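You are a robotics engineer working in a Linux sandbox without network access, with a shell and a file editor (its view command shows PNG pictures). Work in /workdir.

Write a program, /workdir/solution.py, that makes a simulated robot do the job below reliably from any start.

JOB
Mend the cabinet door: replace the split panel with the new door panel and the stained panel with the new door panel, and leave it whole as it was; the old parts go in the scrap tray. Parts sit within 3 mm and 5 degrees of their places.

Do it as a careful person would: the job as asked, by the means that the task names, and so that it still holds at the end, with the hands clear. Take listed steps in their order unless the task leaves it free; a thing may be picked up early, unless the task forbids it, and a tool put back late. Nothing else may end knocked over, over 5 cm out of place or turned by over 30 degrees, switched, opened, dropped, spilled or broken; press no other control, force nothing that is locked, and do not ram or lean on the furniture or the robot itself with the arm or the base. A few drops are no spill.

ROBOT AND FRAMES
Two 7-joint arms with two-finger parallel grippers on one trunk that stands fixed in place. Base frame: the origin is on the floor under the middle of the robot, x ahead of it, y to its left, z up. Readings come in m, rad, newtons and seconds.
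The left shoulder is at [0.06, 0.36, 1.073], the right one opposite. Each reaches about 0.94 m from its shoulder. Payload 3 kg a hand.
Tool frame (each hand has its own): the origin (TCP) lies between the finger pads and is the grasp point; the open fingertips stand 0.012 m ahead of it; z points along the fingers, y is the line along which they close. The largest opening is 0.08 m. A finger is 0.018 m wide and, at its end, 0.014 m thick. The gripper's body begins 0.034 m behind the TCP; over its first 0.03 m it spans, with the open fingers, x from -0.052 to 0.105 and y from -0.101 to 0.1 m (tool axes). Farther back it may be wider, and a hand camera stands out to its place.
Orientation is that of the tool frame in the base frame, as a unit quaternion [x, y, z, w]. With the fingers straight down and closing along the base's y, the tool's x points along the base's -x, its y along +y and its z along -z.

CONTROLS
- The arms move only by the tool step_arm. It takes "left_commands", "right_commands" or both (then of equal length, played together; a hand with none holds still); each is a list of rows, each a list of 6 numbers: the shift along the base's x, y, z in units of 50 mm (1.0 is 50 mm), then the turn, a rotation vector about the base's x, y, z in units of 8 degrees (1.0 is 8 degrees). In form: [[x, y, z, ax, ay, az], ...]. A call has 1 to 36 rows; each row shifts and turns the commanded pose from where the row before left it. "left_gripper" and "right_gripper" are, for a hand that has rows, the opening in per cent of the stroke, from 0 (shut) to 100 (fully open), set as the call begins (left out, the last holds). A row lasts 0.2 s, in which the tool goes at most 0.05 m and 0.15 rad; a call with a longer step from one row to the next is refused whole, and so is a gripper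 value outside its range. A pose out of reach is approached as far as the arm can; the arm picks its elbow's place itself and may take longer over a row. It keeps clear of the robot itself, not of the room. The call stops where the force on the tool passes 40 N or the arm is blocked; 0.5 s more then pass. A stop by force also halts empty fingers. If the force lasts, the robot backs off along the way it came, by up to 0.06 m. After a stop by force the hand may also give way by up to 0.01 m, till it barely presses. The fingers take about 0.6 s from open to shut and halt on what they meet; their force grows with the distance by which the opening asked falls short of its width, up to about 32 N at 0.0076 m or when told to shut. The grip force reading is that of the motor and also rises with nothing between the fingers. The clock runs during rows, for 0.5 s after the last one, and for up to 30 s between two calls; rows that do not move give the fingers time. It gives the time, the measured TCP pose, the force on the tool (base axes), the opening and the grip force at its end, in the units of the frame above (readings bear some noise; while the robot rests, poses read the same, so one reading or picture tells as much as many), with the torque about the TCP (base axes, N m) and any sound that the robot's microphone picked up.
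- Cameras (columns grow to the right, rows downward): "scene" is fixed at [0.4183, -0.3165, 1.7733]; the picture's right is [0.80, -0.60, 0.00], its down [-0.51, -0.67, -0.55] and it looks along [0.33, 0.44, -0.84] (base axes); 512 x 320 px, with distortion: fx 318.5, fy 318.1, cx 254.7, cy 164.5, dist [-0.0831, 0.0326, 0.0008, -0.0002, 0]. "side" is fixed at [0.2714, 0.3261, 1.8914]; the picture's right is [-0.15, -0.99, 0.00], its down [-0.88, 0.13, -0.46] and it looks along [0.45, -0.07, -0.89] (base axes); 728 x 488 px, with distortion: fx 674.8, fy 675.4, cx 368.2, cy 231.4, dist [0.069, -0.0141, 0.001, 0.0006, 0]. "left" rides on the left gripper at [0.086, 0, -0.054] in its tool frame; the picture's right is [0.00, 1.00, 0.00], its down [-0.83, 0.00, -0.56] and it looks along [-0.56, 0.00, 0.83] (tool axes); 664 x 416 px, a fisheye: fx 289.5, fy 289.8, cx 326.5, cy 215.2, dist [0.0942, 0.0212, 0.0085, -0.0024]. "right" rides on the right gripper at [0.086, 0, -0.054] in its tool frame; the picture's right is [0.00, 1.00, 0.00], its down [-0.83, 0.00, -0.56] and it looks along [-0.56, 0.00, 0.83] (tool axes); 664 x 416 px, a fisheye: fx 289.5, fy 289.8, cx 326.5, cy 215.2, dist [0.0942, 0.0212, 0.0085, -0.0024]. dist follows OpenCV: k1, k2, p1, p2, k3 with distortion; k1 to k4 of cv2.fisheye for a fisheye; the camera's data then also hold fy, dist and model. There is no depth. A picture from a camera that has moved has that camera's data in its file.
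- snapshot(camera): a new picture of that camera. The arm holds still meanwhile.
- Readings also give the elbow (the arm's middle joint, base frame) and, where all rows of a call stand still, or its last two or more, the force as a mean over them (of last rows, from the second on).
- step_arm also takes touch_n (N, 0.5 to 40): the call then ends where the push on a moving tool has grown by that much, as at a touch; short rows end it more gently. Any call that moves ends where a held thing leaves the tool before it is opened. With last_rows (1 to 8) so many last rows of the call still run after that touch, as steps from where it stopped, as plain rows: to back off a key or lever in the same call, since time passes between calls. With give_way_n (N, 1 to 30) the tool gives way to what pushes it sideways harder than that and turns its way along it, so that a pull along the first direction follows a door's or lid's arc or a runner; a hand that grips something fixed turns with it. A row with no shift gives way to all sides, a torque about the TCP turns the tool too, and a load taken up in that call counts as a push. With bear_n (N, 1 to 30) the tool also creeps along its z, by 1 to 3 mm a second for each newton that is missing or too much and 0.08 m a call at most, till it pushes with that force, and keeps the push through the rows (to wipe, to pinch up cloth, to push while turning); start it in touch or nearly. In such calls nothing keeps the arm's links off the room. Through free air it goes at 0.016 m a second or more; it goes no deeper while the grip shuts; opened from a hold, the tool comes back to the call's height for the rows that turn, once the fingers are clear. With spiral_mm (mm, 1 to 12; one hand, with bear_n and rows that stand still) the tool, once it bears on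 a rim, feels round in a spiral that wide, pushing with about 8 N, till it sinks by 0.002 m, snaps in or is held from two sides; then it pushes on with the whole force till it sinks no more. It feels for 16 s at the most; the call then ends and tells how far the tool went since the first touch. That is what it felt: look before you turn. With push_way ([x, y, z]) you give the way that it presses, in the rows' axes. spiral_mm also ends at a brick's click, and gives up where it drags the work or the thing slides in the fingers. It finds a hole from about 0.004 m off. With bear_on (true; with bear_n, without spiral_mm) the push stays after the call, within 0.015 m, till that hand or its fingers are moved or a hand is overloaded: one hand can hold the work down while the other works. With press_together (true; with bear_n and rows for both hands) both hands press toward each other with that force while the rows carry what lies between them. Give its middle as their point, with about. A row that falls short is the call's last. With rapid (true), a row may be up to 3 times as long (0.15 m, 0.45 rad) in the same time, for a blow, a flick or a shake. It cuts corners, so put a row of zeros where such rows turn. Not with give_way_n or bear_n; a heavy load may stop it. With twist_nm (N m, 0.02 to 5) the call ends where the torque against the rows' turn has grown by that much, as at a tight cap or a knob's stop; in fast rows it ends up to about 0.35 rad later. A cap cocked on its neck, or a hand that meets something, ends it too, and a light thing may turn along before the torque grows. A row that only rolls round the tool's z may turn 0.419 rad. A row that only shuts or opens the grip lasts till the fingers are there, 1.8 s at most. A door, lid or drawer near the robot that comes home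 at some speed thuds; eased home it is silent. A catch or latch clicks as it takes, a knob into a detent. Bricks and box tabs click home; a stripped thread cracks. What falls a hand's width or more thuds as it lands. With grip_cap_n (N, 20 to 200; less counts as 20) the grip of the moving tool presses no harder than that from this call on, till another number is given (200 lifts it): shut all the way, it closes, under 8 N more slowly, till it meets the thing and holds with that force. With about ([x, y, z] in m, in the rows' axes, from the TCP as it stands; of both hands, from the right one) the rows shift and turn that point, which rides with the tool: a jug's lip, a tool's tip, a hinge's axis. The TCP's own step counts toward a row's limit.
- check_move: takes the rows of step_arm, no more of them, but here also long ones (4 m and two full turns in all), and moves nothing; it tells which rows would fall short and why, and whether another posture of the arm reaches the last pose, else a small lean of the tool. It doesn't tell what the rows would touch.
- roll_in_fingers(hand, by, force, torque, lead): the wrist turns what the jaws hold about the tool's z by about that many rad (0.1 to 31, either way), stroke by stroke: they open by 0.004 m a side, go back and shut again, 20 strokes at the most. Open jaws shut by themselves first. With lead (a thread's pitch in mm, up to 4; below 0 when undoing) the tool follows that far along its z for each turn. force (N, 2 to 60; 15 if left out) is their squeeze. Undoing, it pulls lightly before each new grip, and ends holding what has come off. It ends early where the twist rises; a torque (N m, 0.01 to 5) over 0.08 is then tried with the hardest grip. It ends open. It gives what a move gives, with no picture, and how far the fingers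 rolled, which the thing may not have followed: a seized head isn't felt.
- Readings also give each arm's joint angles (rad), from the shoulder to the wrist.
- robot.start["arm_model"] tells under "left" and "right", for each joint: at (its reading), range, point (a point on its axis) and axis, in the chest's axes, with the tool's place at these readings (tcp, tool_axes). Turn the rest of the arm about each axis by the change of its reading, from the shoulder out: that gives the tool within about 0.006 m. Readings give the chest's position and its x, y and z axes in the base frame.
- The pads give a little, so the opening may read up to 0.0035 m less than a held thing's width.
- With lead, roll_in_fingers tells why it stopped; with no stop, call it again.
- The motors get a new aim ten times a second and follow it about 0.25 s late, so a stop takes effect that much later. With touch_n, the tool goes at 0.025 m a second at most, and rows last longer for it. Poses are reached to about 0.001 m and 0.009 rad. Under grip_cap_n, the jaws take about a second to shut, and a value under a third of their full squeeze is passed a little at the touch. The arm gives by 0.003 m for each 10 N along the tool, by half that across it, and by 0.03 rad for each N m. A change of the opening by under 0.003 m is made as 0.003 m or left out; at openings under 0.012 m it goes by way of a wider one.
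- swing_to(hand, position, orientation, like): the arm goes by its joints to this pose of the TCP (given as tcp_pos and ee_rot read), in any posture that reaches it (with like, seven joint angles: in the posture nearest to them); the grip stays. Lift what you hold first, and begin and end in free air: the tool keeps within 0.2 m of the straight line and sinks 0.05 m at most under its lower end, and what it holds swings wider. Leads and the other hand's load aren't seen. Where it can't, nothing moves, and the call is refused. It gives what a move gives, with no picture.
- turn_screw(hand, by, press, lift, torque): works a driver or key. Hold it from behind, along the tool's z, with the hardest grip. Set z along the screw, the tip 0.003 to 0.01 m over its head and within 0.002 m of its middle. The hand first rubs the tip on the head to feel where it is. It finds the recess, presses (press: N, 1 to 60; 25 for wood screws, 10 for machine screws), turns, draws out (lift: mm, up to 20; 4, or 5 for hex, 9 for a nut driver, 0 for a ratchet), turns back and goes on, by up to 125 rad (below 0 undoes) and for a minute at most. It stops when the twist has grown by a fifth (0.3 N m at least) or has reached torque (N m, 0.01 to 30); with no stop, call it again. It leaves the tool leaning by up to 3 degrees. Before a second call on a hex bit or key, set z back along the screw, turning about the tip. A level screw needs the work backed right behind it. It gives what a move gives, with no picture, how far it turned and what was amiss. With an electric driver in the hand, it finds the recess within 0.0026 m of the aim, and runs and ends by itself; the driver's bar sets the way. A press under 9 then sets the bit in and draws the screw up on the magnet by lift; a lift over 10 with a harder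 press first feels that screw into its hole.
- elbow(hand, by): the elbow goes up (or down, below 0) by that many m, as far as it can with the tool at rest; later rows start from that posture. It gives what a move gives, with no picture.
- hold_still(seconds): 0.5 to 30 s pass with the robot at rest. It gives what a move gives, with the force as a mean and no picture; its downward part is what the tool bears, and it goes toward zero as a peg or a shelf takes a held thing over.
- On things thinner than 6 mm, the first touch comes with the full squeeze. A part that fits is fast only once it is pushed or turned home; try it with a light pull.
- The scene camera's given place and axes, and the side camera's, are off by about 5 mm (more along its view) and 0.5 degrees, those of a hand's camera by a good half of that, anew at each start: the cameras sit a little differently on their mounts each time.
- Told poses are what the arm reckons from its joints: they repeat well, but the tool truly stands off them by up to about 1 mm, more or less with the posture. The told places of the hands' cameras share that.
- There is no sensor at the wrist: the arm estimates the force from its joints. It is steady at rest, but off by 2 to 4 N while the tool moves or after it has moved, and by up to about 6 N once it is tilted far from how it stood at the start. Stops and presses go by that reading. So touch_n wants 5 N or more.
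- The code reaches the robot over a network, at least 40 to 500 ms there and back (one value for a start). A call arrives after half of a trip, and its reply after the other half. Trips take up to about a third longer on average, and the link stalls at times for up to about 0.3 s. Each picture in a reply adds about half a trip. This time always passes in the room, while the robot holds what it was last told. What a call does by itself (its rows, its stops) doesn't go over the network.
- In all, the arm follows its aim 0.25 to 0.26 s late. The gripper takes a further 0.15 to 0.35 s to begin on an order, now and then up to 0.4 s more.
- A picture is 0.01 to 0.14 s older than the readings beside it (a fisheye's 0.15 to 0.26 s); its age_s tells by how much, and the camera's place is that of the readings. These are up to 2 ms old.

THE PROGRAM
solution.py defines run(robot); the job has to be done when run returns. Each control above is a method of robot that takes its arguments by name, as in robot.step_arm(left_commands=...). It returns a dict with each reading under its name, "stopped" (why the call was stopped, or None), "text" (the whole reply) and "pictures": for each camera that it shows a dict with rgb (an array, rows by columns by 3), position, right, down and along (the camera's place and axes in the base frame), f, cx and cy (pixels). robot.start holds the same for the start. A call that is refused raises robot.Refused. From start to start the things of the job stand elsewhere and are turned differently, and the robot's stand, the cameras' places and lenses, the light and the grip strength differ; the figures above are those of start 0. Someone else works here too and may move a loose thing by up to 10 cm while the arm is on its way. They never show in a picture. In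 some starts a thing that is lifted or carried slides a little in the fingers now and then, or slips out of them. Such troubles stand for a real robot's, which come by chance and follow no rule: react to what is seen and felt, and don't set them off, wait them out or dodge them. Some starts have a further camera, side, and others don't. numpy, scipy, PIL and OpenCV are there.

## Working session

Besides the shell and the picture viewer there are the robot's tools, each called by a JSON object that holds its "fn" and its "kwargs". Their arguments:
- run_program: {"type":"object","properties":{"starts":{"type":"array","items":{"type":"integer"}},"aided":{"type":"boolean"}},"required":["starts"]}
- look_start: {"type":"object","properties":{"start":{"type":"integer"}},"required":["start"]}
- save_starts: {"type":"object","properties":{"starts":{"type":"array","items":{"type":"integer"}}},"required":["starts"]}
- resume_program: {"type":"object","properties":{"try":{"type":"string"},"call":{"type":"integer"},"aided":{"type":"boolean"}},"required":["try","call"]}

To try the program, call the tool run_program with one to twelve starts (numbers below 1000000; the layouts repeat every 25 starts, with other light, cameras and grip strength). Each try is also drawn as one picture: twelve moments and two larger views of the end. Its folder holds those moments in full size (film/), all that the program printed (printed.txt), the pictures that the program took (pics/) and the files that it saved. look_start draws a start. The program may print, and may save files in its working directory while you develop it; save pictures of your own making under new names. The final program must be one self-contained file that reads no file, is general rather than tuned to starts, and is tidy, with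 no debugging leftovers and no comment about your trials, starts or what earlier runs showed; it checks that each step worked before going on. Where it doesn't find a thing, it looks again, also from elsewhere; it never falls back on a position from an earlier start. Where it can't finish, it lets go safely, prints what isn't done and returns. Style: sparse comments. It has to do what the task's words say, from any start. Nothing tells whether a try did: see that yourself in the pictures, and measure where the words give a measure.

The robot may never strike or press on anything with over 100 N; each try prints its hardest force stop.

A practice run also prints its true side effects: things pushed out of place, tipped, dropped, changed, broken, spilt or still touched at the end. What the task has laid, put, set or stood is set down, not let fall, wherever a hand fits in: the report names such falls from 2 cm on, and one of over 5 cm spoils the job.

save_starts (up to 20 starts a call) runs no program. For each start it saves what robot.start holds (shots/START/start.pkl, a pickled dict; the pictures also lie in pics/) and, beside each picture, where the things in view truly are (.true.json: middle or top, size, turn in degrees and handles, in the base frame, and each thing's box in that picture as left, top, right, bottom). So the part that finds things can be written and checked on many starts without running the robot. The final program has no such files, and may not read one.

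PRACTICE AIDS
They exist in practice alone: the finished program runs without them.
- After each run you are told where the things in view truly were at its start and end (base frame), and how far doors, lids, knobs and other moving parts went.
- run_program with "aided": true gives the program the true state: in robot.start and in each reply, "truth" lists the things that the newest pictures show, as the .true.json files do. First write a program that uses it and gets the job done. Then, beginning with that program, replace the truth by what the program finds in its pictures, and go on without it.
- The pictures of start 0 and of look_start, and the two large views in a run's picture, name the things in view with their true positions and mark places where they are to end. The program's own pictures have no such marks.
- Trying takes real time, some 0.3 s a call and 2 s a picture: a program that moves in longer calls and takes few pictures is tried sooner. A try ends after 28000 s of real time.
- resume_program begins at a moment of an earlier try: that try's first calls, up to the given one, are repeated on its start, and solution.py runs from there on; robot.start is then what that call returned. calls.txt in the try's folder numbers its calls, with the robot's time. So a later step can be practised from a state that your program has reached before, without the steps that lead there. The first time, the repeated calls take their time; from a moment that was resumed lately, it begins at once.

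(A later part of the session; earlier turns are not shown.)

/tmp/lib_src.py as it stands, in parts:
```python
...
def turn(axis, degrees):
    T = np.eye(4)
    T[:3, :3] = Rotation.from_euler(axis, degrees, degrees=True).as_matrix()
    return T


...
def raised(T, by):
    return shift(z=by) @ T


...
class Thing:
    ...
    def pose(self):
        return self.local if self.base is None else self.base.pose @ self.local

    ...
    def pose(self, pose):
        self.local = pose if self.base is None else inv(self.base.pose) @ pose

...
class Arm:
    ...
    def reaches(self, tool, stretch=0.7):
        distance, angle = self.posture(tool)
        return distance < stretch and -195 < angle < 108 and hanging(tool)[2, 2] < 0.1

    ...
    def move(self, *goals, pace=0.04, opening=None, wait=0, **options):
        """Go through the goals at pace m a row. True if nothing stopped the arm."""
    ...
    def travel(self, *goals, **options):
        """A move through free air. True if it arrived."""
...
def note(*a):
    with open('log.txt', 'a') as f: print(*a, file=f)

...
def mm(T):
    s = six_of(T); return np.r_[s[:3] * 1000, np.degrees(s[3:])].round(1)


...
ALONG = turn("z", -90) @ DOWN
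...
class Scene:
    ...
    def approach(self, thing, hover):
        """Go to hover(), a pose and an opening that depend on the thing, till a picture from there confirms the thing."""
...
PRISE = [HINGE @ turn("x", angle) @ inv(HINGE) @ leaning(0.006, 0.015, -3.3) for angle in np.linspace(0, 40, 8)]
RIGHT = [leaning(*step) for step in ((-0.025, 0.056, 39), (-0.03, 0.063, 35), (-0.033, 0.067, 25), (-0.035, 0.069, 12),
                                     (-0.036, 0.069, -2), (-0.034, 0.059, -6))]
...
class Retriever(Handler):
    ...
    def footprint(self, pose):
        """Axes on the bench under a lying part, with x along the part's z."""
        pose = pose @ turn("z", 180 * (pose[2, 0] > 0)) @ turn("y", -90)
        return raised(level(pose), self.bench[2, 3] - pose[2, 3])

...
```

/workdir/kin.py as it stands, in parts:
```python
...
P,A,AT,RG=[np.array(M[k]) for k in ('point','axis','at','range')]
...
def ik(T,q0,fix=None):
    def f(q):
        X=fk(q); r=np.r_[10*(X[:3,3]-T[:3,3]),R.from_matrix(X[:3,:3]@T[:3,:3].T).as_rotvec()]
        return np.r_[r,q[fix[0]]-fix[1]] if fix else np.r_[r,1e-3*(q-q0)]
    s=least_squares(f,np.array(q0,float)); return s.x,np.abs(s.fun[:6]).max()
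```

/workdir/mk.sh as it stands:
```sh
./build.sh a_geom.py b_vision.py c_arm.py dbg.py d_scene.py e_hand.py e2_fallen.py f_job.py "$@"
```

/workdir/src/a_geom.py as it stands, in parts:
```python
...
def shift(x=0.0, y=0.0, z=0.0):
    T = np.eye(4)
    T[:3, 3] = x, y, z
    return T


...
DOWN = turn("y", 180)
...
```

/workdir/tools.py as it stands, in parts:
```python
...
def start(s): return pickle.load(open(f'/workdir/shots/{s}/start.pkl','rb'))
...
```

View /workdir/runs/070_start117/film.png

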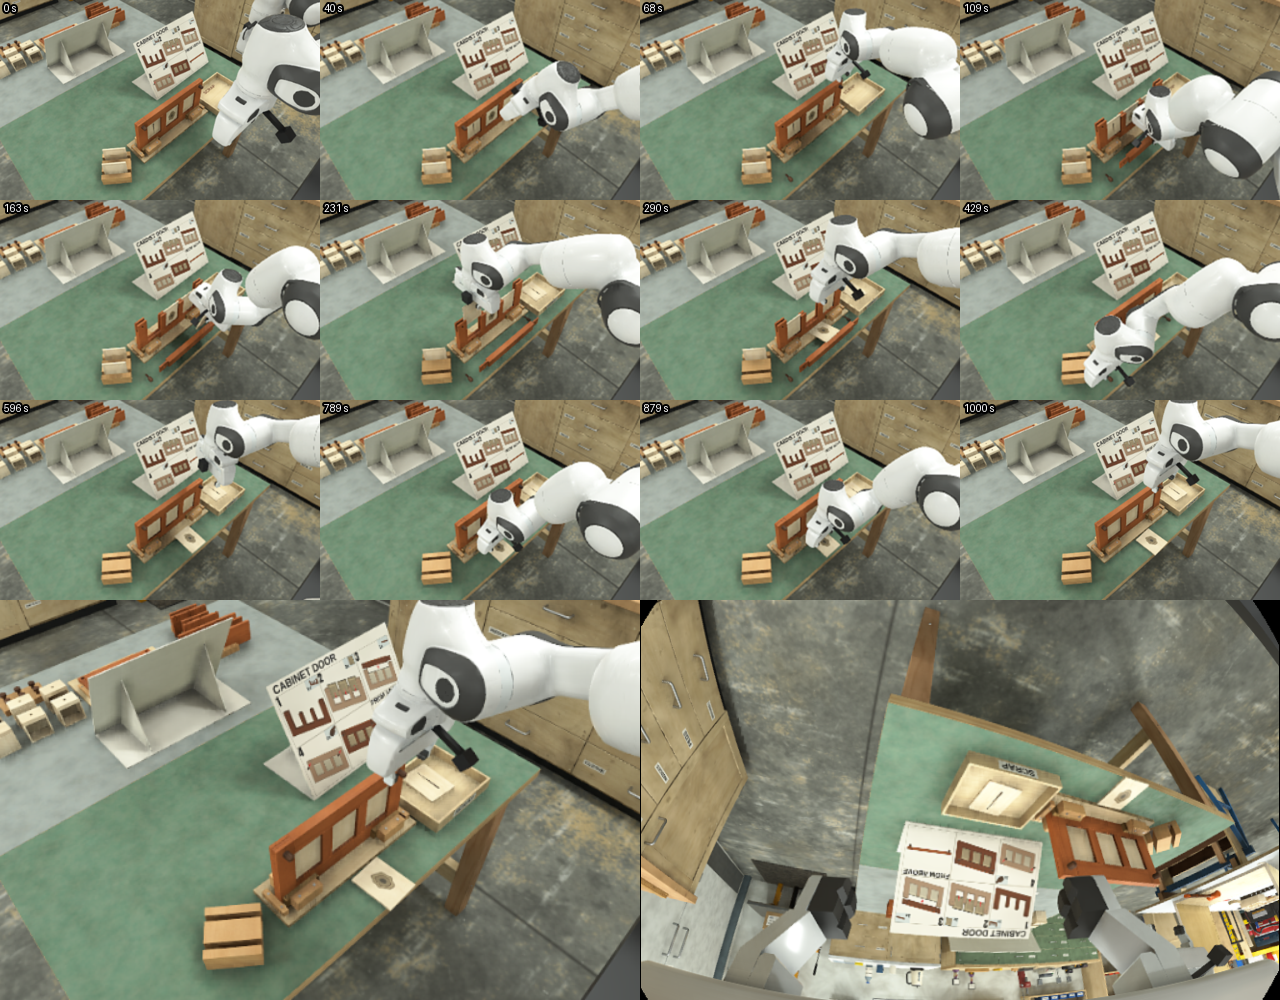

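```bash
cd /workdir; cat src/c_arm.py
```

```text
# ---------------------------------------------------------------- arms

UNTWISTED = [0, -0.3, 0, 2.3, 0, 1.1, 0]


def on_its_side(tool):
    return abs(tool[2, 1]) > 0.9


def hanging(tool):
    """The pose from which a hand comes on to its side by a plain pitch, which bends the wrist the right way."""
    return shift(*tool[:3, 3]) @ turn("y", 90 * on_its_side(tool)) @ shift(*-tool[:3, 3]) @ tool


class Arm:
    def __init__(self, cell, name, side):
        self.cell, self.name, self.side = cell, name, side
        self.update()
        self.aim = self.pose
        self.mount, self.gain = Thing([], np.eye(4)), None
        self.shoulder = np.array([0.06, side * 0.36, 1.073])
        self.park = shift(0.36, side * 0.26, 1.12) @ turn("z", -side * 20) @ turn("y", -20) @ DOWN

    def update(self):
        position, quaternion, gap, force = (np.array(self.cell.reply[f"{self.name}_{key}"], float)
                                            for key in ("tcp_pos", "ee_rot", "finger_gap", "contact_force"))
        self.pose, self.gap, self.force = shift(*position), float(gap), force
        self.pose[:3, :3] = Rotation.from_quat(quaternion).as_matrix()

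    def posture(self, tool):
        """How far the wrist is from the shoulder, and the last joint's angle, at a tool pose."""
        x, y, z = carry(inv(hanging(tool)), self.shoulder)
        return np.hypot(np.hypot(x, y) - 0.088, z + 0.207), (self.side * np.degrees(np.arctan2(y, x)) + 225) % 360 - 225

    def body(self, tool, gap):
        """The hand and the wrist at a tool pose."""
        wrist = tool @ shift(z=-0.207) @ turn("z", self.side * self.posture(tool)[1]) @ turn("x", 180)
        return hand_things(tool, gap) + [Thing(WRIST, wrist)]

    def reaches(self, tool, stretch=0.7):
        distance, angle = self.posture(tool)
        return distance < stretch and -195 < angle < 108 and hanging(tool)[2, 2] < 0.1

    def route(self, start, goals):
        """The poses from start on, with long turns split so that the wrist keeps off its stop."""
        poses = [start]
        for goal in goals:
            last = poses[-1]
            swing = self.side * (self.posture(goal)[1] - self.posture(last)[1])
            pitched = on_its_side(last) != on_its_side(goal)
            if pitched and on_its_side(last):
                poses.append(hanging(last))
            if abs(swing) > 120:
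                poses.append(blend(hanging(last) @ turn("z", -swing / 2), hanging(goal) @ turn("z", swing / 2), 0.5))
            if pitched and on_its_side(goal):
                poses.append(hanging(goal))
            poses.append(goal)
        return poses

    def rows(self, start, goal, pace):
        way = goal[:3, 3] - start[:3, 3]
        spin = Rotation.from_matrix(goal[:3, :3] @ start[:3, :3].T).as_rotvec()
        need = max(np.linalg.norm(way) / pace, np.linalg.norm(spin) / 0.13, 1e-6)
        shares = np.ones(int(np.ceil(need - 1e-9)))
        if pace > 0.01 and need > 1.5:
            shares = np.r_[0.4, np.ones(int(np.ceil(need - 0.6))), 0.4]
        return np.outer(shares / shares.sum(), np.r_[way / 0.05, np.degrees(spin) / 8])

    def move(self, *goals, pace=0.04, opening=None, wait=0, **options):
        """Go through the goals at pace m a row. True if nothing stopped the arm."""
        poses = self.route(self.aim, goals)
        rows = np.concatenate([self.rows(a, b, pace) for a, b in zip(poses, poses[1:])] + [np.zeros((wait, 6))])
        if opening is not None:
            options[f"{self.name}_gripper"] = float(np.clip(opening / 0.08 * 100, 0, 100))
        for part in np.array_split(rows, (len(rows) + 35) // 36):
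            reply = self.cell.call("step_arm", **{f"{self.name}_commands": part.tolist()}, **options)
            self.update()
            if reply["stopped"]:
                self.aim = self.pose
                return False
        self.aim = poses[-1]
        return True

    def travel(self, *goals, **options):
        """A move through free air. True if it arrived."""
        for _ in range(3):
            if not self.move(*goals, wait=1, **options):
                return False
            distance, angle = apart(self.pose, self.aim)
            if np.linalg.norm(self.force) > 12:
                return False
            if distance < 0.0015 and angle < 0.6:
                self.aim = blend(self.aim, self.pose, 0.5)
                return True
            self.aim, goals = self.pose, goals[-1:]
        return distance < 0.004 and angle < 2

    def swing(self, goal):
        """Go to a goal high over the bench by the joints, so that the arm arrives untwisted."""
        with suppress(Trouble):
            self.cell.call("swing_to", hand=self.name, position=goal[:3, 3].tolist(), like=UNTWISTED,
                           orientation=Rotation.from_matrix(goal[:3, :3]).as_quat().tolist())
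            self.update()
            self.aim = self.pose
        return self.travel(goal, opening=0.08)

    def back_off(self):
        """Leave a place where the arm was held up, and unbend a wrist that has gone over backwards."""
        backwards = self.cell.reply[f"{self.name}_joint angles"][5] < -0.5
        self.move(raised(self.aim, 0.03), pace=0.01)
        if backwards:
            ahead, facing = shift(0.55, self.shoulder[1], 1.04), shift(*-self.pose[:3, 3]) @ level(self.pose @ DOWN) @ DOWN
            for goal in shift(0.54 - self.pose[0, 3], 0, 0.03) @ self.pose, ahead @ turn("y", -45) @ facing, ahead @ facing:
                self.aim = self.pose
                self.move(goal, pace=0.02)

    def heard(self, sound):
        return any(sound in line for line in self.cell.reply["text"].splitlines() if line.startswith("heard"))

    def grip(self, opening):
        self.move(opening=opening, wait=4)
        return self.gap

    def look(self):
        picture = self.cell.call("snapshot", camera=self.name)["pictures"][self.name]
        other = self.cell.right if self is self.cell.left else self.cell.left
        view = View(picture, self.mount, self.gap, hand_things(other.pose, other.gap), self.gain)
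        self.pose = view.tool
        if self.gain is None:
            self.gain = view.gain
        return view


class Cell:
    def __init__(self, robot):
        self.robot, self.reply = robot, robot.start
        self.left, self.right = Arm(self, "left", 1), Arm(self, "right", -1)

    def call(self, control, **arguments):
        try:
            self.reply = {**self.reply, **getattr(self.robot, control)(**arguments)}
        except self.robot.Refused as refusal:
            raise Trouble(f"the robot refused a call ({refusal})")
        return self.reply
```

```bash
cd /workdir && cat exp.py; sed -n '/^#34[4-9]\|^#35[0-4]/p' runs/070_start117/log.txt | cut -c1-120; sed -n 350,356p runs/070_start117/calls.txt | cut -c1-150; cat ex/flat13.py | head -50
```

```text
"exp.py RUN CALL file : solution.py = the library + the belief at that call + the experiment's body(job)"
import sys,subprocess; from off import *
run,call,f=sys.argv[1],int(sys.argv[2]),sys.argv[3]
S=state(run,call); subprocess.run('./mk.sh',shell=True)
open('solution.py','a').write('\nSTATE = %r\n'%S+'''
def run(robot):
    J = Job(robot)
    A=[J.frame,J.rail,*J.pegs,*J.panels,J.tray,J.stand,*J.spares]
    get=lambda i: None if i is None else J.arm if i=='arm' else A[i]
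    for t,(l,b) in zip(A,STATE['things']): t.local,t.base=np.array(l),get(b)
    J.door=np.array(STATE['door']); J.held=get(STATE['held']); J.things=[J.things[1]]+[t for t,k in zip(A,STATE['known']) if k]; J.held_gap=STATE['gap']
    for a,m in zip((J.arm,J.eye),STATE['mounts']): a.mount.pose=np.array(m)
    body(J)
'''+open(f).read())
#344 942s travel:649<go:833<approach:1006 l [0.6114, 0.297, 0.8035] F [0.0, 0.3, -0.5] g 0.08
#346 945s travel:649<go:833<hunt:977 l [0.6093, 0.3034, 1.0388] F [0.0, 1.6, -1.3] g 0.08
#348 948s travel:649<go:833<hunt:977 l [0.6303, 0.2031, 1.0388] F [1.0, 1.8, 0.3] g 0.08
#350 955s travel:649<go:833<hunt:977 l [0.6603, 0.3545, 1.0384] F [0.4, -0.1, -1.0] g 0.08
#352 966s travel:649<go:833<approach:1006 l [0.5954, 0.2696, 0.8036] F [-0.2, 0.8, -0.5] g 0.08
#354 968s travel:649<scoop:1398<retrieve:1511 l [0.5957, 0.2695, 0.7742] F [-0.1, 1.1, 0.4] g 0.08
350 954.6 s step_arm
351 954.8 s snapshot
352 965.5 s step_arm
353 965.7 s snapshot
354 967.8 s step_arm
355 970.9 s step_arm
356 972.3 s step_arm
def scoop(arm, P, P0):
    def hand(y, z, lean): return P @ shift(0, y, z) @ turn('x', -lean) @ DOWN
    arm.travel(hand(0.006, 0.035, 3.3), opening=0.08, pace=0.02, grip_cap_n=20)
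    arm.move(hand(0.006, 0.015, 3.3), pace=0.002, wait=1)
    arm.move(opening=0, wait=6); g0 = arm.gap
    F = P @ shift(0, -0.043, -0.006); S = arm.aim
    ok = arm.move(*[F @ turn('x', b) @ inv(F) @ S for b in np.linspace(0, 40, 8)[1:]], pace=0.002)
    out('gap', g0, ok, arm.gap, arm.force)
    if not ok or arm.gap < 0.02: return state(arm, P0, 'FAIL')
    ok = arm.move(*[hand(y / 1000, z / 1000, a) for y, z, a in [(-25, 56, -39), (-30, 63, -35), (-33, 67, -25), (-35, 69, -12), (-36, 69, 2)]], pace=0.0015, wait=1)
    if state(arm, P0, 'back %s' % ok) < 3: return
    arm.move(opening=0.022, wait=3)
    ok = arm.move(hand(-0.034, 0.059, 6), pace=0.003)
    arm.move(opening=0, wait=5, grip_cap_n=200); state(arm, P0, 'shut')
    arm.move(raised(arm.aim, 0.02), pace=0.005, wait=1)
    c = truth(arm)[0]; out('LIFTED', arm.gap, (carry(inv(arm.pose), c) * 1000).round(1))
    arm.move(hand(0.02, 0.062, 30), hand(0.02, 0.056, 30), pace=0.005, wait=1)
def run(robot):
    arm = Cell(robot).left
    for dx, dy, yaw in (0, 0, 0), (0, -0.0015, 0), (0, 0.0015, 0), (-0.025, 0, 3), (0.02, 0, -2), (0, 0, 0), (-0.02, -0.001, 0), (0, 0.001, 2):
        P = flat_pose(arm); out('--', dx, dy, yaw, mm(P))
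        scoop(arm, P @ shift(dx, dy) @ turn('z', yaw), P)
        arm.move(opening=0.08, wait=4)
        arm.move(shift(0, 0.06, 0) @ arm.pose, pace=0.005)
        arm.move(raised(arm.aim, 0.08), pace=0.01, opening=0.08)
        arm.travel(shift(*P[:2, 3], 0.87) @ DOWN)
        P = flat_pose(arm); T = P @ shift(z=0.0245) @ DOWN
        arm.travel(raised(T, 0.01), opening=0.02); arm.move(raised(T, -0.006), pace=0.002)
        arm.move(shift(0.657, 0.825, 0.7585) @ DOWN, pace=0.01); arm.move(raised(arm.aim, 0.1), pace=0.02)
```

```bash
cd /workdir && cat > ex/scoop2.py <<'E'
def out(*a):
    note('OUT', *a)
def body(J):
    arm, panel = J.arm, J.panels[1]
    J.blemishes = {}
    J.recognise = lambda *a: 1
    trials = [(v, dz) for _ in range(2) for v, dz in ((0, 0), (0, 0.0015), (0, 0.003), (1, 0), (1, 0.0015), (2, 0.0015), (0, 0.0045))]
    for k, (v, dz) in enumerate(trials):
        def plan():
            axes = J.footprint(panel.pose) 
            axes = axes @ turn('z', 180 * ((axes[0, 0] < 0) ^ (k % 2)))
            path = [raised(axes @ T, dz) for T in PRISE + RIGHT]
            if not arm.reaches(path[0]) or path[0][0, 0] > 0: path = [T @ turn('z', 180) for T in path]
            return path
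        try:
            J.approach(panel, lambda: (raised(plan()[0], 0.05), 0.08))
        except Miss as m:
            out('miss', m); continue
        path = plan()
        arm.travel(raised(path[0], 0.02), pace=0.01, grip_cap_n=20)
        ok = arm.move(path[0], pace=0.002, wait=1); a = (round(1000 * (arm.pose[2, 3] - path[0][2, 3]), 1), arm.force[2])
        if v == 0: ok = ok and arm.move(opening=0, wait=6)
        if v == 1: ok = ok and arm.move(raised(path[0], 0.002), pace=0.0005, opening=0, wait=2)
        if v == 2:
            for g in 0.074, 0.07, 0.066: ok = ok and arm.move(opening=g, wait=2)
            ok = ok and arm.move(opening=0, wait=3)
        b = (ok, arm.gap, arm.force[2])
        c = None
        if ok:
            ok = arm.move(*path[1:len(PRISE)], pace=0.002); c = (ok, arm.gap, arm.force.round(0))
            if ok: arm.move(*path[2:len(PRISE) - 1][::-1], pace=0.004)
        out(k, v, dz, mm(J.footprint(panel.pose))[[0, 1, 5]], a, b, c)
        arm.move(opening=0.08, wait=4, grip_cap_n=200)
        arm.travel(raised(arm.aim, 0.04), pace=0.01)
E
python3 exp.py 070_start117 353 ex/scoop2.py
```

```text
replay ended Stop(353)
```

{"fn": "resume_program", "kwargs": {"try": "070_start117", "call": 353, "aided": true}}

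```text
start 117: the program ran to its end; ended at 1309 s after 162 calls; force stops 13, the hardest at 40 N; side effects: none; picture: runs/071_start117/film.png
truly, at the start (base frame, m): door rail middle [0.71, 0.29, 0.911], turned -90.0 degrees; door panel middle [0.681, 0.605, 0.802], turned -127.0 degrees; door panel middle [0.729, 0.569, 0.802], turned -127.0 degrees; door panel middle [0.71, 0.189, 0.841], turned -90.0 degrees; walnut peg middle [0.7, 0.449, 0.911], turned -90.0 degrees; walnut peg middle [0.7, 0.131, 0.911], turned -90.0 degrees; split panel middle [0.71, 0.391, 0.841], turned -90.0 degrees; stained panel middle [0.71, 0.29, 0.841], turned -90.0 degrees; scrap tray inside top [0.697, -0.032, 0.746], turned -89.0 degrees; scrap tray middle [0.697, -0.032, 0.757], turned -89.0 degrees; panelled door frame middle [0.71, 0.29, 0.842], turned -90.0 degrees
truly, at the end (base frame, m):
```

```bash
cd /workdir && grep OUT runs/071_start117/log.txt | sed 's/np.float64//g; s/array//g; s/  */ /g'; grep -c . runs/071_start117/log.txt; grep 'passed its limit' runs/071_start117/log.txt | head -3 | cut -c1-330
```

```text
OUT 0 0 0 [595.7 263. 4. ] ((2.1), (7.2)) (True, 0.053, (21.0)) (False, 0.0608, ([-0., 1., -1.]))
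OUT 1 0 0.0015 [ 597.9 250.5 -175.5] ((1.2), (3.7)) (False, 0.0748, (3.7)) None
OUT 2 0 0.003 [ 597.2 250.6 -175.7] ((0.5), (2.4)) (False, 0.0551, (-0.2)) None
OUT 3 1 0 [597.4 240.5 4.5] ((2.6), (5.8)) (False, 0.0578, (1.7)) None
OUT 4 1 0.0015 [596. 246.6 5.2] ((1.5), (2.7)) (False, 0.064, (0.5)) None
OUT 5 2 0.0015 [596.6 241.7 5.6] ((1.2), (2.5)) (False, 0.071, (0.6)) None
OUT 6 0 0.0045 [596.5 244. 5.4] ((0.2), (1.2)) (False, 0.0605, (-0.4)) None
OUT 7 0 0 [596.4 236. 5.3] ((2.4), (4.1)) (False, 0.0631, (-1.0)) None
OUT 8 0 0.0015 [595.4 244.4 5.4] ((1.7), (3.0)) (False, 0.0648, (-0.4)) None
OUT 9 0 0.003 [596.1 233.9 5.6] ((1.3), (2.5)) (False, 0.0476, (0.4)) None
OUT 10 1 0 [595.5 245.8 6.1] ((2.4), (4.5)) (False, 0.0709, (2.6)) None
OUT 11 1 0.0015 [596.2 244.7 6.3] ((1.3), (5.8)) (False, 0.0671, (-0.5)) None
OUT 12 2 0.0015 [595.2 245.4 6.6] ((0.7), (2.3)) (True, 0.0504, (18.9)) (False, 0.0566, ([-0., 2., -1.]))
OUT 13 0 0.0045 [595.6 230.4 5.4] ((0.4), (0.1)) (True, 0.0, (9.2)) (True, 0.0, ([-0., 0., 1.]))
164
#6 980s body:1925 l [0.5982, 0.2706, 0.7635] F [-0.2, 0.6, -0.7] g 0.0608 stopped in row 3 (left hand): the force on the tool passed its limit at 40 N (the readings are from after the 
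#21 1015s body:1917 l [0.5996, 0.2451, 0.7577] F [-1.0, 1.0, 3.7] g 0.0748 stopped in row 1 (left hand): the force on the tool passed its limit at 40 N (the readings are from after the 
#28 1027s body:1917 l [0.5984, 0.2591, 0.762] F [-0.3, 1.4, -0.2] g 0.0551 stopped in row 1 (left hand): the force on the tool passed its limit at 40 N (the readings are from after the 
```

```bash
cd /workdir; cat kin.py | head -50; cat jl.py; python3 - <<'E'
import tools
m=tools.start(0)['arm_model']['left']
print([j['range'] for j in (m['joints'] if isinstance(m,dict) and 'joints' in m else m)] if True else m)
E
```

```text
import pickle,numpy as np
from scipy.spatial.transform import Rotation as R
from scipy.optimize import least_squares
M=pickle.load(open('/workdir/shots/0/start.pkl','rb'))['arm_model']['left']
P,A,AT,RG=[np.array(M[k]) for k in ('point','axis','at','range')]
def fk(q):
    T=np.eye(4)
    for p,a,d in zip(P,A,np.array(q)-AT):
        X=np.eye(4); X[:3,:3]=R.from_rotvec(a/np.linalg.norm(a)*d).as_matrix(); X[:3,3]=p-X[:3,:3]@p; T=T@X
    H=np.eye(4); H[:3,:3]=np.array(M['tool_axes']).T; H[:3,3]=M['tcp']; T=T@H; T[2,3]+=1.0732; return T
def ik(T,q0,fix=None):
    def f(q):
        X=fk(q); r=np.r_[10*(X[:3,3]-T[:3,3]),R.from_matrix(X[:3,:3]@T[:3,:3].T).as_rotvec()]
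        return np.r_[r,q[fix[0]]-fix[1]] if fix else np.r_[r,1e-3*(q-q0)]
    s=least_squares(f,np.array(q0,float)); return s.x,np.abs(s.fun[:6]).max()
import pickle,sys
def load(run):
    L=[]
    with open(f'runs/{run}/log.pkl','rb') as f:
        while True:
            try: L.append(pickle.load(f))
            except EOFError: break
    return L
if __name__=='__main__':
    L=load(sys.argv[1]); a,b=int(sys.argv[2]),int(sys.argv[3])
    for i,e in enumerate(L,1):
        if a<=i<=b and e['control']!='snapshot' and 'right_commands' not in e['args']:
            w=[x.split(':')[0] for x in e['where'] if x not in('dropping',)][2:5]
            print(i,'<'.join(w),e['left_tcp_pos'],e['left_joint angles'], 'SHORT' if 'out of reach' in e['text'] else '')Traceback (most recent call last):
  File "<stdin>", line 3, in <module>
TypeError: string indices must be integers, not 'str'
```

```bash
cd /workdir && cat > /tmp/k1.py <<'E'
import sys; sys.path.insert(0,'/workdir')
from kin import *; from off import lib
G=lib('a_geom.py'); shift,turn,DOWN=G['shift'],G['turn'],G['DOWN']; ALONG=turn('z',-90)@DOWN
print(np.degrees(RG).round(0).tolist())
for y in 0.05,0.15,0.25,0.35,0.5:
  for lean in 13,20,27:
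    out=[]
    for x,z in (.565,.76),(.59,.82):
        T=shift(x,y,z)@turn('y',-lean)@ALONG
        q,e=ik(T,[np.arctan2(y-.36,.5),0.5,0,2.0,0,0.4,-1.5],fix=(2,0))
        out.append(np.degrees(q).round(0).astype(int).tolist())
    print(y,lean,*out)
E
python3 /tmp/k1.py; python3 jl.py 070_start117 66 76 | cut -c1-140
```

```text
[[-164.0, 164.0], [-99.0, 99.0], [-164.0, 164.0], [6.0, 174.0], [-164.0, 164.0], [-33.0, 179.0], [-209.0, 119.0]]
0.05 13 [29, 37, 0, 121, -31, 12, -31] [30, 31, 0, 120, -20, 19, -42]
0.05 20 [27, 37, 0, 120, -61, 10, -3] [28, 31, 0, 121, -42, 14, -22]
0.05 27 [45, 48, 0, 100, 122, -22, -172] [41, 45, 0, 92, 141, -28, -196]
0.15 13 [27, 47, 0, 95, 167, -27, -233] [20, 26, 0, 130, -20, 13, -50]
0.15 20 [36, 38, 0, 126, 72, -11, -128] [17, 26, 0, 130, -50, 7, -24]
0.15 27 [35, 39, 0, 131, 52, -19, -109] [34, 36, 0, 110, 127, -18, -188]
0.25 13 [6, 31, 0, 135, -46, 2, -38] [10, 23, 0, 136, -16, 8, -65]
0.25 20 [20, 33, 0, 139, 32, -13, -103] [19, 24, -1, 139, 33, -6, -106]
0.25 27 [19, 35, 0, 142, 21, -24, -92] [21, 27, 0, 139, 41, -15, -111]
0.35 13 [5, 30, 0, 140, 18, -3, -103] [1, 22, 0, 139, -2, 6, -87]
0.35 20 [2, 31, 0, 143, 2, -15, -91] [5, 23, 0, 142, 21, -5, -106]
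0.35 27 [2, 34, 0, 145, 2, -26, -90] [2, 24, 0, 145, 3, -16, -91]
0.5 13 [-10, 31, 0, 134, 45, 3, -144] [-13, 23, 0, 135, 18, 10, -120]
0.5 20 [-27, 34, 0, 134, -56, -11, -60] [-22, 25, 1, 138, -34, -6, -76]
0.5 27 [-24, 36, 0, 140, -28, -23, -85] [-28, 28, 0, 133, -64, -13, -51]
70 go<go<approach [0.6745, 0.3724, 0.9228] [-0.244, 0.384, 0.237, 1.962, -0.117, 0.806, 1.628] 
71 go<approach<carry_low [0.6358, 0.3554, 1.0435] [-0.314, 0.054, 0.328, 2.112, -0.04, 0.857, -0.007] 
72 go<approach<carry_low [0.5997, 0.3394, 0.8824] [-0.297, 0.243, 0.304, 2.407, -0.302, 0.286, -1.297] 
74 scrap<persist<mend [0.6001, 0.3391, 0.8434] [-0.23, 0.344, 0.218, 2.389, -0.407, 0.202, -1.211] 
75 carry_low<scrap<persist [0.5997, 0.1993, 0.8432] [0.084, 0.384, 0.169, 2.295, -0.496, 0.278, -0.869] 
76 go<carry_low<scrap [0.6001, 0.0591, 0.8829] [0.255, 0.422, 0.258, 2.087, -0.489, 0.496, -0.672] 
```

```bash
cd /workdir && cat > /tmp/k2.py <<'E'
import sys; sys.path.insert(0,'/workdir')
from kin import *; from off import lib
G=lib('a_geom.py'); shift,turn,DOWN=G['shift'],G['turn'],G['DOWN']; ALONG=turn('z',-90)@DOWN
for y in -0.15,0.0,0.15,0.3,0.45,0.6:
  for yaw in -15,0,15,30,45:
    q=np.array([np.arctan2(y-.36,.45),0.2,0,2.2,0,0.8,-1.5]); out=[]; worst=0
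    path=[shift(.52,y,.9)@turn('z',yaw)@turn('y',-a)@ALONG for a in np.linspace(0,90,31)]+[shift(.52,y,z)@turn('z',yaw)@turn('y',-90)@ALONG for z in np.linspace(.9,.746,5)]
    for k,T in enumerate(path):
        q2,e=ik(T,q,fix=(2,0)); worst=max(worst,np.abs(q2-q).max()*(k>0)); q=q2
        if k in(30,35): out.append(np.degrees(q).round(0).astype(int).tolist())
    print(y,yaw,*out,round(np.degrees(worst)), 'OK' if ((q>RG[:,0])&(q<RG[:,1])).all() else '')
E
python3 /tmp/k2.py; python3 jl.py 070_start122 200 215 | cut -c1-140
```

```text
-0.15 -15 [53, -212, 0, 295, -82, 38, -10] [53, -208, 0, 308, -102, 39, 16] 7 
-0.15 0 [59, -216, 0, 300, -87, 59, -7] [59, -213, 0, 314, -97, 60, 13] 5 
-0.15 15 [64, -223, 0, 310, -89, 79, -4] [64, -221, 0, 325, -93, 79, 14] 5 
-0.15 30 [66, -233, 0, 323, -90, 96, 0] [66, -233, 0, 341, -88, 96, 18] 6 
-0.15 45 [67, -246, 0, 342, -88, 112, 7] [67, -254, 0, 374, -79, 109, 31] 14 
0.0 -15 [48, 24, 0, 139, -146, 76, 81] [49, 50, 0, 127, -146, 87, 88] 13 OK
0.0 0 [53, 26, 0, 134, -125, 78, 74] [54, 52, 0, 120, -126, 86, 84] 9 OK
0.0 15 [57, 31, 0, 126, -107, 83, 68] [57, 55, 0, 113, -107, 86, 78] 6 OK
0.0 30 [59, 36, 0, 117, -91, 89, 63] [59, 59, 0, 103, -91, 90, 71] 6 OK
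0.0 45 [59, 42, 0, 105, -78, 98, 58] [59, 64, 0, 90, -77, 96, 65] 6 OK
0.15 -15 [30, 16, 0, 156, -164, 82, 88] [32, 47, 0, 142, -163, 99, 93] 24 OK
0.15 0 [38, 17, 0, 152, -141, 82, 84] [40, 48, 0, 138, -139, 94, 94] 14 OK
0.15 15 [44, 20, 0, 146, -120, 83, 79] [45, 49, 0, 132, -120, 90, 90] 9 OK
0.15 30 [47, 24, 0, 139, -102, 86, 73] [48, 51, 0, 124, -102, 89, 85] 7 OK
0.15 45 [49, 29, 0, 130, -86, 91, 69] [49, 54, 0, 115, -86, 91, 79] 6 OK
0.3 -15 [2, 12, 0, 163, 167, 86, -269] [0, 48, 0, 149, 164, 106, -274] 30 
0.3 0 [13, 12, 0, 163, -167, 86, 89] [15, 48, 0, 149, -165, 106, 94] 30 
0.3 15 [23, 14, 0, 160, -142, 85, 86] [25, 47, 0, 144, -139, 99, 98] 15 OK
0.3 30 [29, 17, 0, 154, -121, 85, 82] [31, 48, 0, 138, -119, 93, 95] 10 OK
0.3 45 [33, 20, 0, 146, -102, 87, 77] [33, 49, 0, 131, -102, 90, 90] 8 OK
0.45 -15 [-28, 15, 0, 158, 137, 85, -265] [-30, 47, 0, 142, 134, 97, -277] 14 
0.45 0 [-19, 13, 0, 162, 161, 85, -268] [-21, 47, 0, 147, 158, 104, -275] 24 
0.45 15 [-8, 12, 0, 163, -173, 85, 89] [-7, 47, 0, 148, -172, 106, 92] 39 
0.45 30 [2, 14, 0, 160, -148, 85, 87] [5, 47, 0, 145, -145, 100, 97] 17 OK
0.45 45 [9, 16, 0, 155, -126, 85, 83] [11, 48, 0, 139, -124, 94, 96] 11 OK
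0.6 -15 [-47, 22, 0, 143, 117, 83, -257] [-48, 50, 0, 128, 117, 89, -268] 9 
0.6 0 [-42, 19, 0, 149, 137, 81, -262] [-44, 48, 0, 135, 136, 92, -272] 12 
0.6 15 [-35, 17, 0, 153, 160, 81, -267] [-36, 48, 0, 140, 159, 97, -273] 20 
0.6 30 [-26, 16, 0, 154, -176, 81, 89] [-26, 47, 0, 141, -176, 99, 91] 40 
0.6 45 [-18, 17, 0, 152, -152, 81, 85] [-16, 48, 0, 139, -151, 95, 93] 17 OK
200 grasp<pick<pick [0.5753, 0.294, 0.7946] [0.857, 0.586, -0.717, 2.257, 1.19, 0.654, 1.009] 
201 pick<pick<fit_rail [0.5794, 0.2837, 0.756] [0.805, 0.686, -0.632, 2.197, 1.286, 0.632, 0.955] 
202 grasp<pick<pick [0.5792, 0.2838, 0.7555] [0.803, 0.686, -0.63, 2.197, 1.288, 0.632, 0.955] 
203 pick<pick<fit_rail [0.5798, 0.2847, 0.8102] [0.894, 0.557, -0.747, 2.257, 1.141, 0.665, 1.065] 
204 go<go<bring [0.6464, 0.2885, 0.9933] [0.911, 0.34, -0.824, 1.948, 0.164, 1.025, -0.635] 
205 go<go<bring [0.6713, 0.2904, 0.9027] [0.693, 0.497, -0.419, 2.321, -2.519, 1.168, 1.524] 
206 go<go<bring [0.6692, 0.2896, 0.9037] [0.695, 0.489, -0.417, 2.328, -2.517, 1.166, 1.529] 
207 go<bring<line_up [0.7041, 0.29, 0.9828] [0.702, 0.353, -0.485, 2.255, -2.543, 1.0, 1.4] 
212 fit_rail<persist<mend [0.7057, 0.2916, 0.9694] [0.7, 0.394, -0.483, 2.25, -2.557, 1.031, 1.388] 
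213 fit_rail<persist<mend [0.7061, 0.2924, 0.9519] [0.689, 0.44, -0.469, 2.241, -2.557, 1.056, 1.415] 
214 fit_rail<persist<mend [0.7056, 0.2885, 0.952] [0.695, 0.438, -0.466, 2.239, -2.545, 1.058, 1.405] 
215 fit_rail<persist<mend [0.7058, 0.2888, 0.9365] [0.675, 0.471, -0.445, 2.231, -2.546, 1.061, 1.475] 
```

```bash
cd /workdir && sed -n '/def carry_low/,/def shows_in_tray/p;/def scrap(self/,/arm, (path, lying)/p' src/f_job.py; grep -n 'scoop\|SCOOP\|PRISE\|RIGHT\b\|HINGE\|leaning(\|takeable\|inland' src/[a-f]*.py | cut -c1-110
```

```text
    def carry_low(self):
        """Carry the held panel along the door's front, just above the bench and behind the rail."""
        def lane(y, height):
            local, half = self.hanging_panel()
            return self.bench @ shift(-0.092, y, height) @ turn("y", -13) @ shift(z=half[2]) @ inv(local)

        panel, first = self.held, np.clip(carry(inv(self.bench), self.held.pose[:3, 3])[1], -0.11, 0.03)
        self.approach(self.rail, lambda: [lane(first, 0.065)])
        for height in 0.012, 0.026:
            path = [lane(y, height) for y in np.linspace(first, -0.11, 9)]
            if all(self.suits(T, self.arm.gap, margin=0.004) and self.room_for(panel, T @ panel.local) > 0.004 for T in path):
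                note('lane', height)
                if self.arm.move(path[0], pace=0.005, touch_n=8):
                    self.arm.travel(path[-1], pace=0.03)
                self.check_grip()
                break
        self.go(lane(-0.25, 0.066))

    def scrap_plan(self):
        """The tool's path that lays the held panel in the tray, and where the panel will then lie."""
        local, half = self.hanging_panel()
        for stretch, low, foot in product((0.7, 0.71), (0.029, 0.033, 0.04, 0.05), list(self.scrap_places(half))):
            path = self.lay_down_path(foot, local, 2 * half[2], low)
            if (all(self.arm.reaches(T, stretch) for T in path + [raised(path[0], 0.08)])
                    and all(self.room_at(T, 0.08, ignore=self.panels) > 0.002 for T in path)):
                note('locate scrap', low, mm(inv(self.tray.pose) @ foot), stretch)
                return path, foot @ shift(0.0145 - half[2], 0, PANEL_HALF[0]) @ turn("y", -90) @ inv(local) @ self.held.local
        raise Trouble("the scrap tray is out of reach")

    def shows_in_tray(self, panel):
    def scrap(self, index, attempt):
        def hover():
            return [raised(self.scrap_plan()[0][0], 0.065)]

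        panel, seat = self.panels[index], PANEL_SEATS[index]
        if panel.base is None and not attempt:
            self.lose(panel)
        if self.in_tray(panel):
            return
        self.pick(panel)
        if np.linalg.norm((panel.pose - self.door @ seat)[:2, 3]) < 0.02:
            self.inspect(attempt)
        if carry(inv(self.bench), panel.pose[:3, 3])[1] > -0.18:
            self.carry_low()
        self.approach(self.tray, hover)
        if self.arm is self.cell.left and (attempt or self.held_gap < 0.008) and self.inspect(attempt):
            self.go(*hover())
        arm, (path, lying) = self.arm, self.scrap_plan()
src/e2_fallen.py:5:def leaning(y, z, degrees):
src/e2_fallen.py:11:HINGE = shift(0, -0.043, -0.006)
src/e2_fallen.py:12:PRISE = [HINGE @ turn("x", angle) @ inv(HINGE) @ leaning(0.006, 0.015, -3.3) for angle in 
src/e2_fallen.py:13:RIGHT = [leaning(*step) for step in ((-0.025, 0.056, 39), (-0.03, 0.063, 35), (-0.033, 0.0
src/e2_fallen.py:15:SCOOPED = RIGHT[-1] @ shift(z=0.016) @ turn("x", 90) @ turn("y", 90)
src/e2_fallen.py:30:    def inland(self, pose):
src/e2_fallen.py:48:    def scoops(self, arm, panel, pose, margin):
src/e2_fallen.py:49:        """The ways to scoop a lying panel up: the tool poses, and the panel's pose at the
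src/e2_fallen.py:52:            path = [axes @ shift(offset) @ T @ spin for T in PRISE + RIGHT]
src/e2_fallen.py:53:            if self.inland(axes @ HINGE) > 0.035 and all(self.free(arm, panel, path[k], ga
src/e2_fallen.py:55:                yield path, axes @ SCOOPED
src/e2_fallen.py:57:    def takeable(self, arm, part, pose, margin):
src/e2_fallen.py:59:            return any(self.scoops(arm, part, pose, margin))
src/e2_fallen.py:80:            if gap < least or self.inland(pose) < min(self.inland(start), 0.025):
src/e2_fallen.py:85:            if parent and (self.takeable(arm, part, pose, 0.007) if flat else self.room_fo
src/e2_fallen.py:124:    def scoop(self, panel, arm):
src/e2_fallen.py:128:                for found in self.scoops(arm, panel, panel.pose, margin):
src/e2_fallen.py:130:            raise Miss("there is no room to scoop a panel up")
src/e2_fallen.py:135:        note('locate scoop', arm.name, mm(path[0]))
src/e2_fallen.py:138:                and arm.move(*path[1:len(PRISE)], pace=0.002) and arm.gap > 0.02):
src/e2_fallen.py:139:            arm.move(*path[len(PRISE):-1], pace=0.0015, wait=1)
src/e2_fallen.py:248:                if part.solids is PANEL and self.lies_flat(part) and self.takeable(arm, p
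src/e2_fallen.py:249:                    return self.scoop(part, arm)
```

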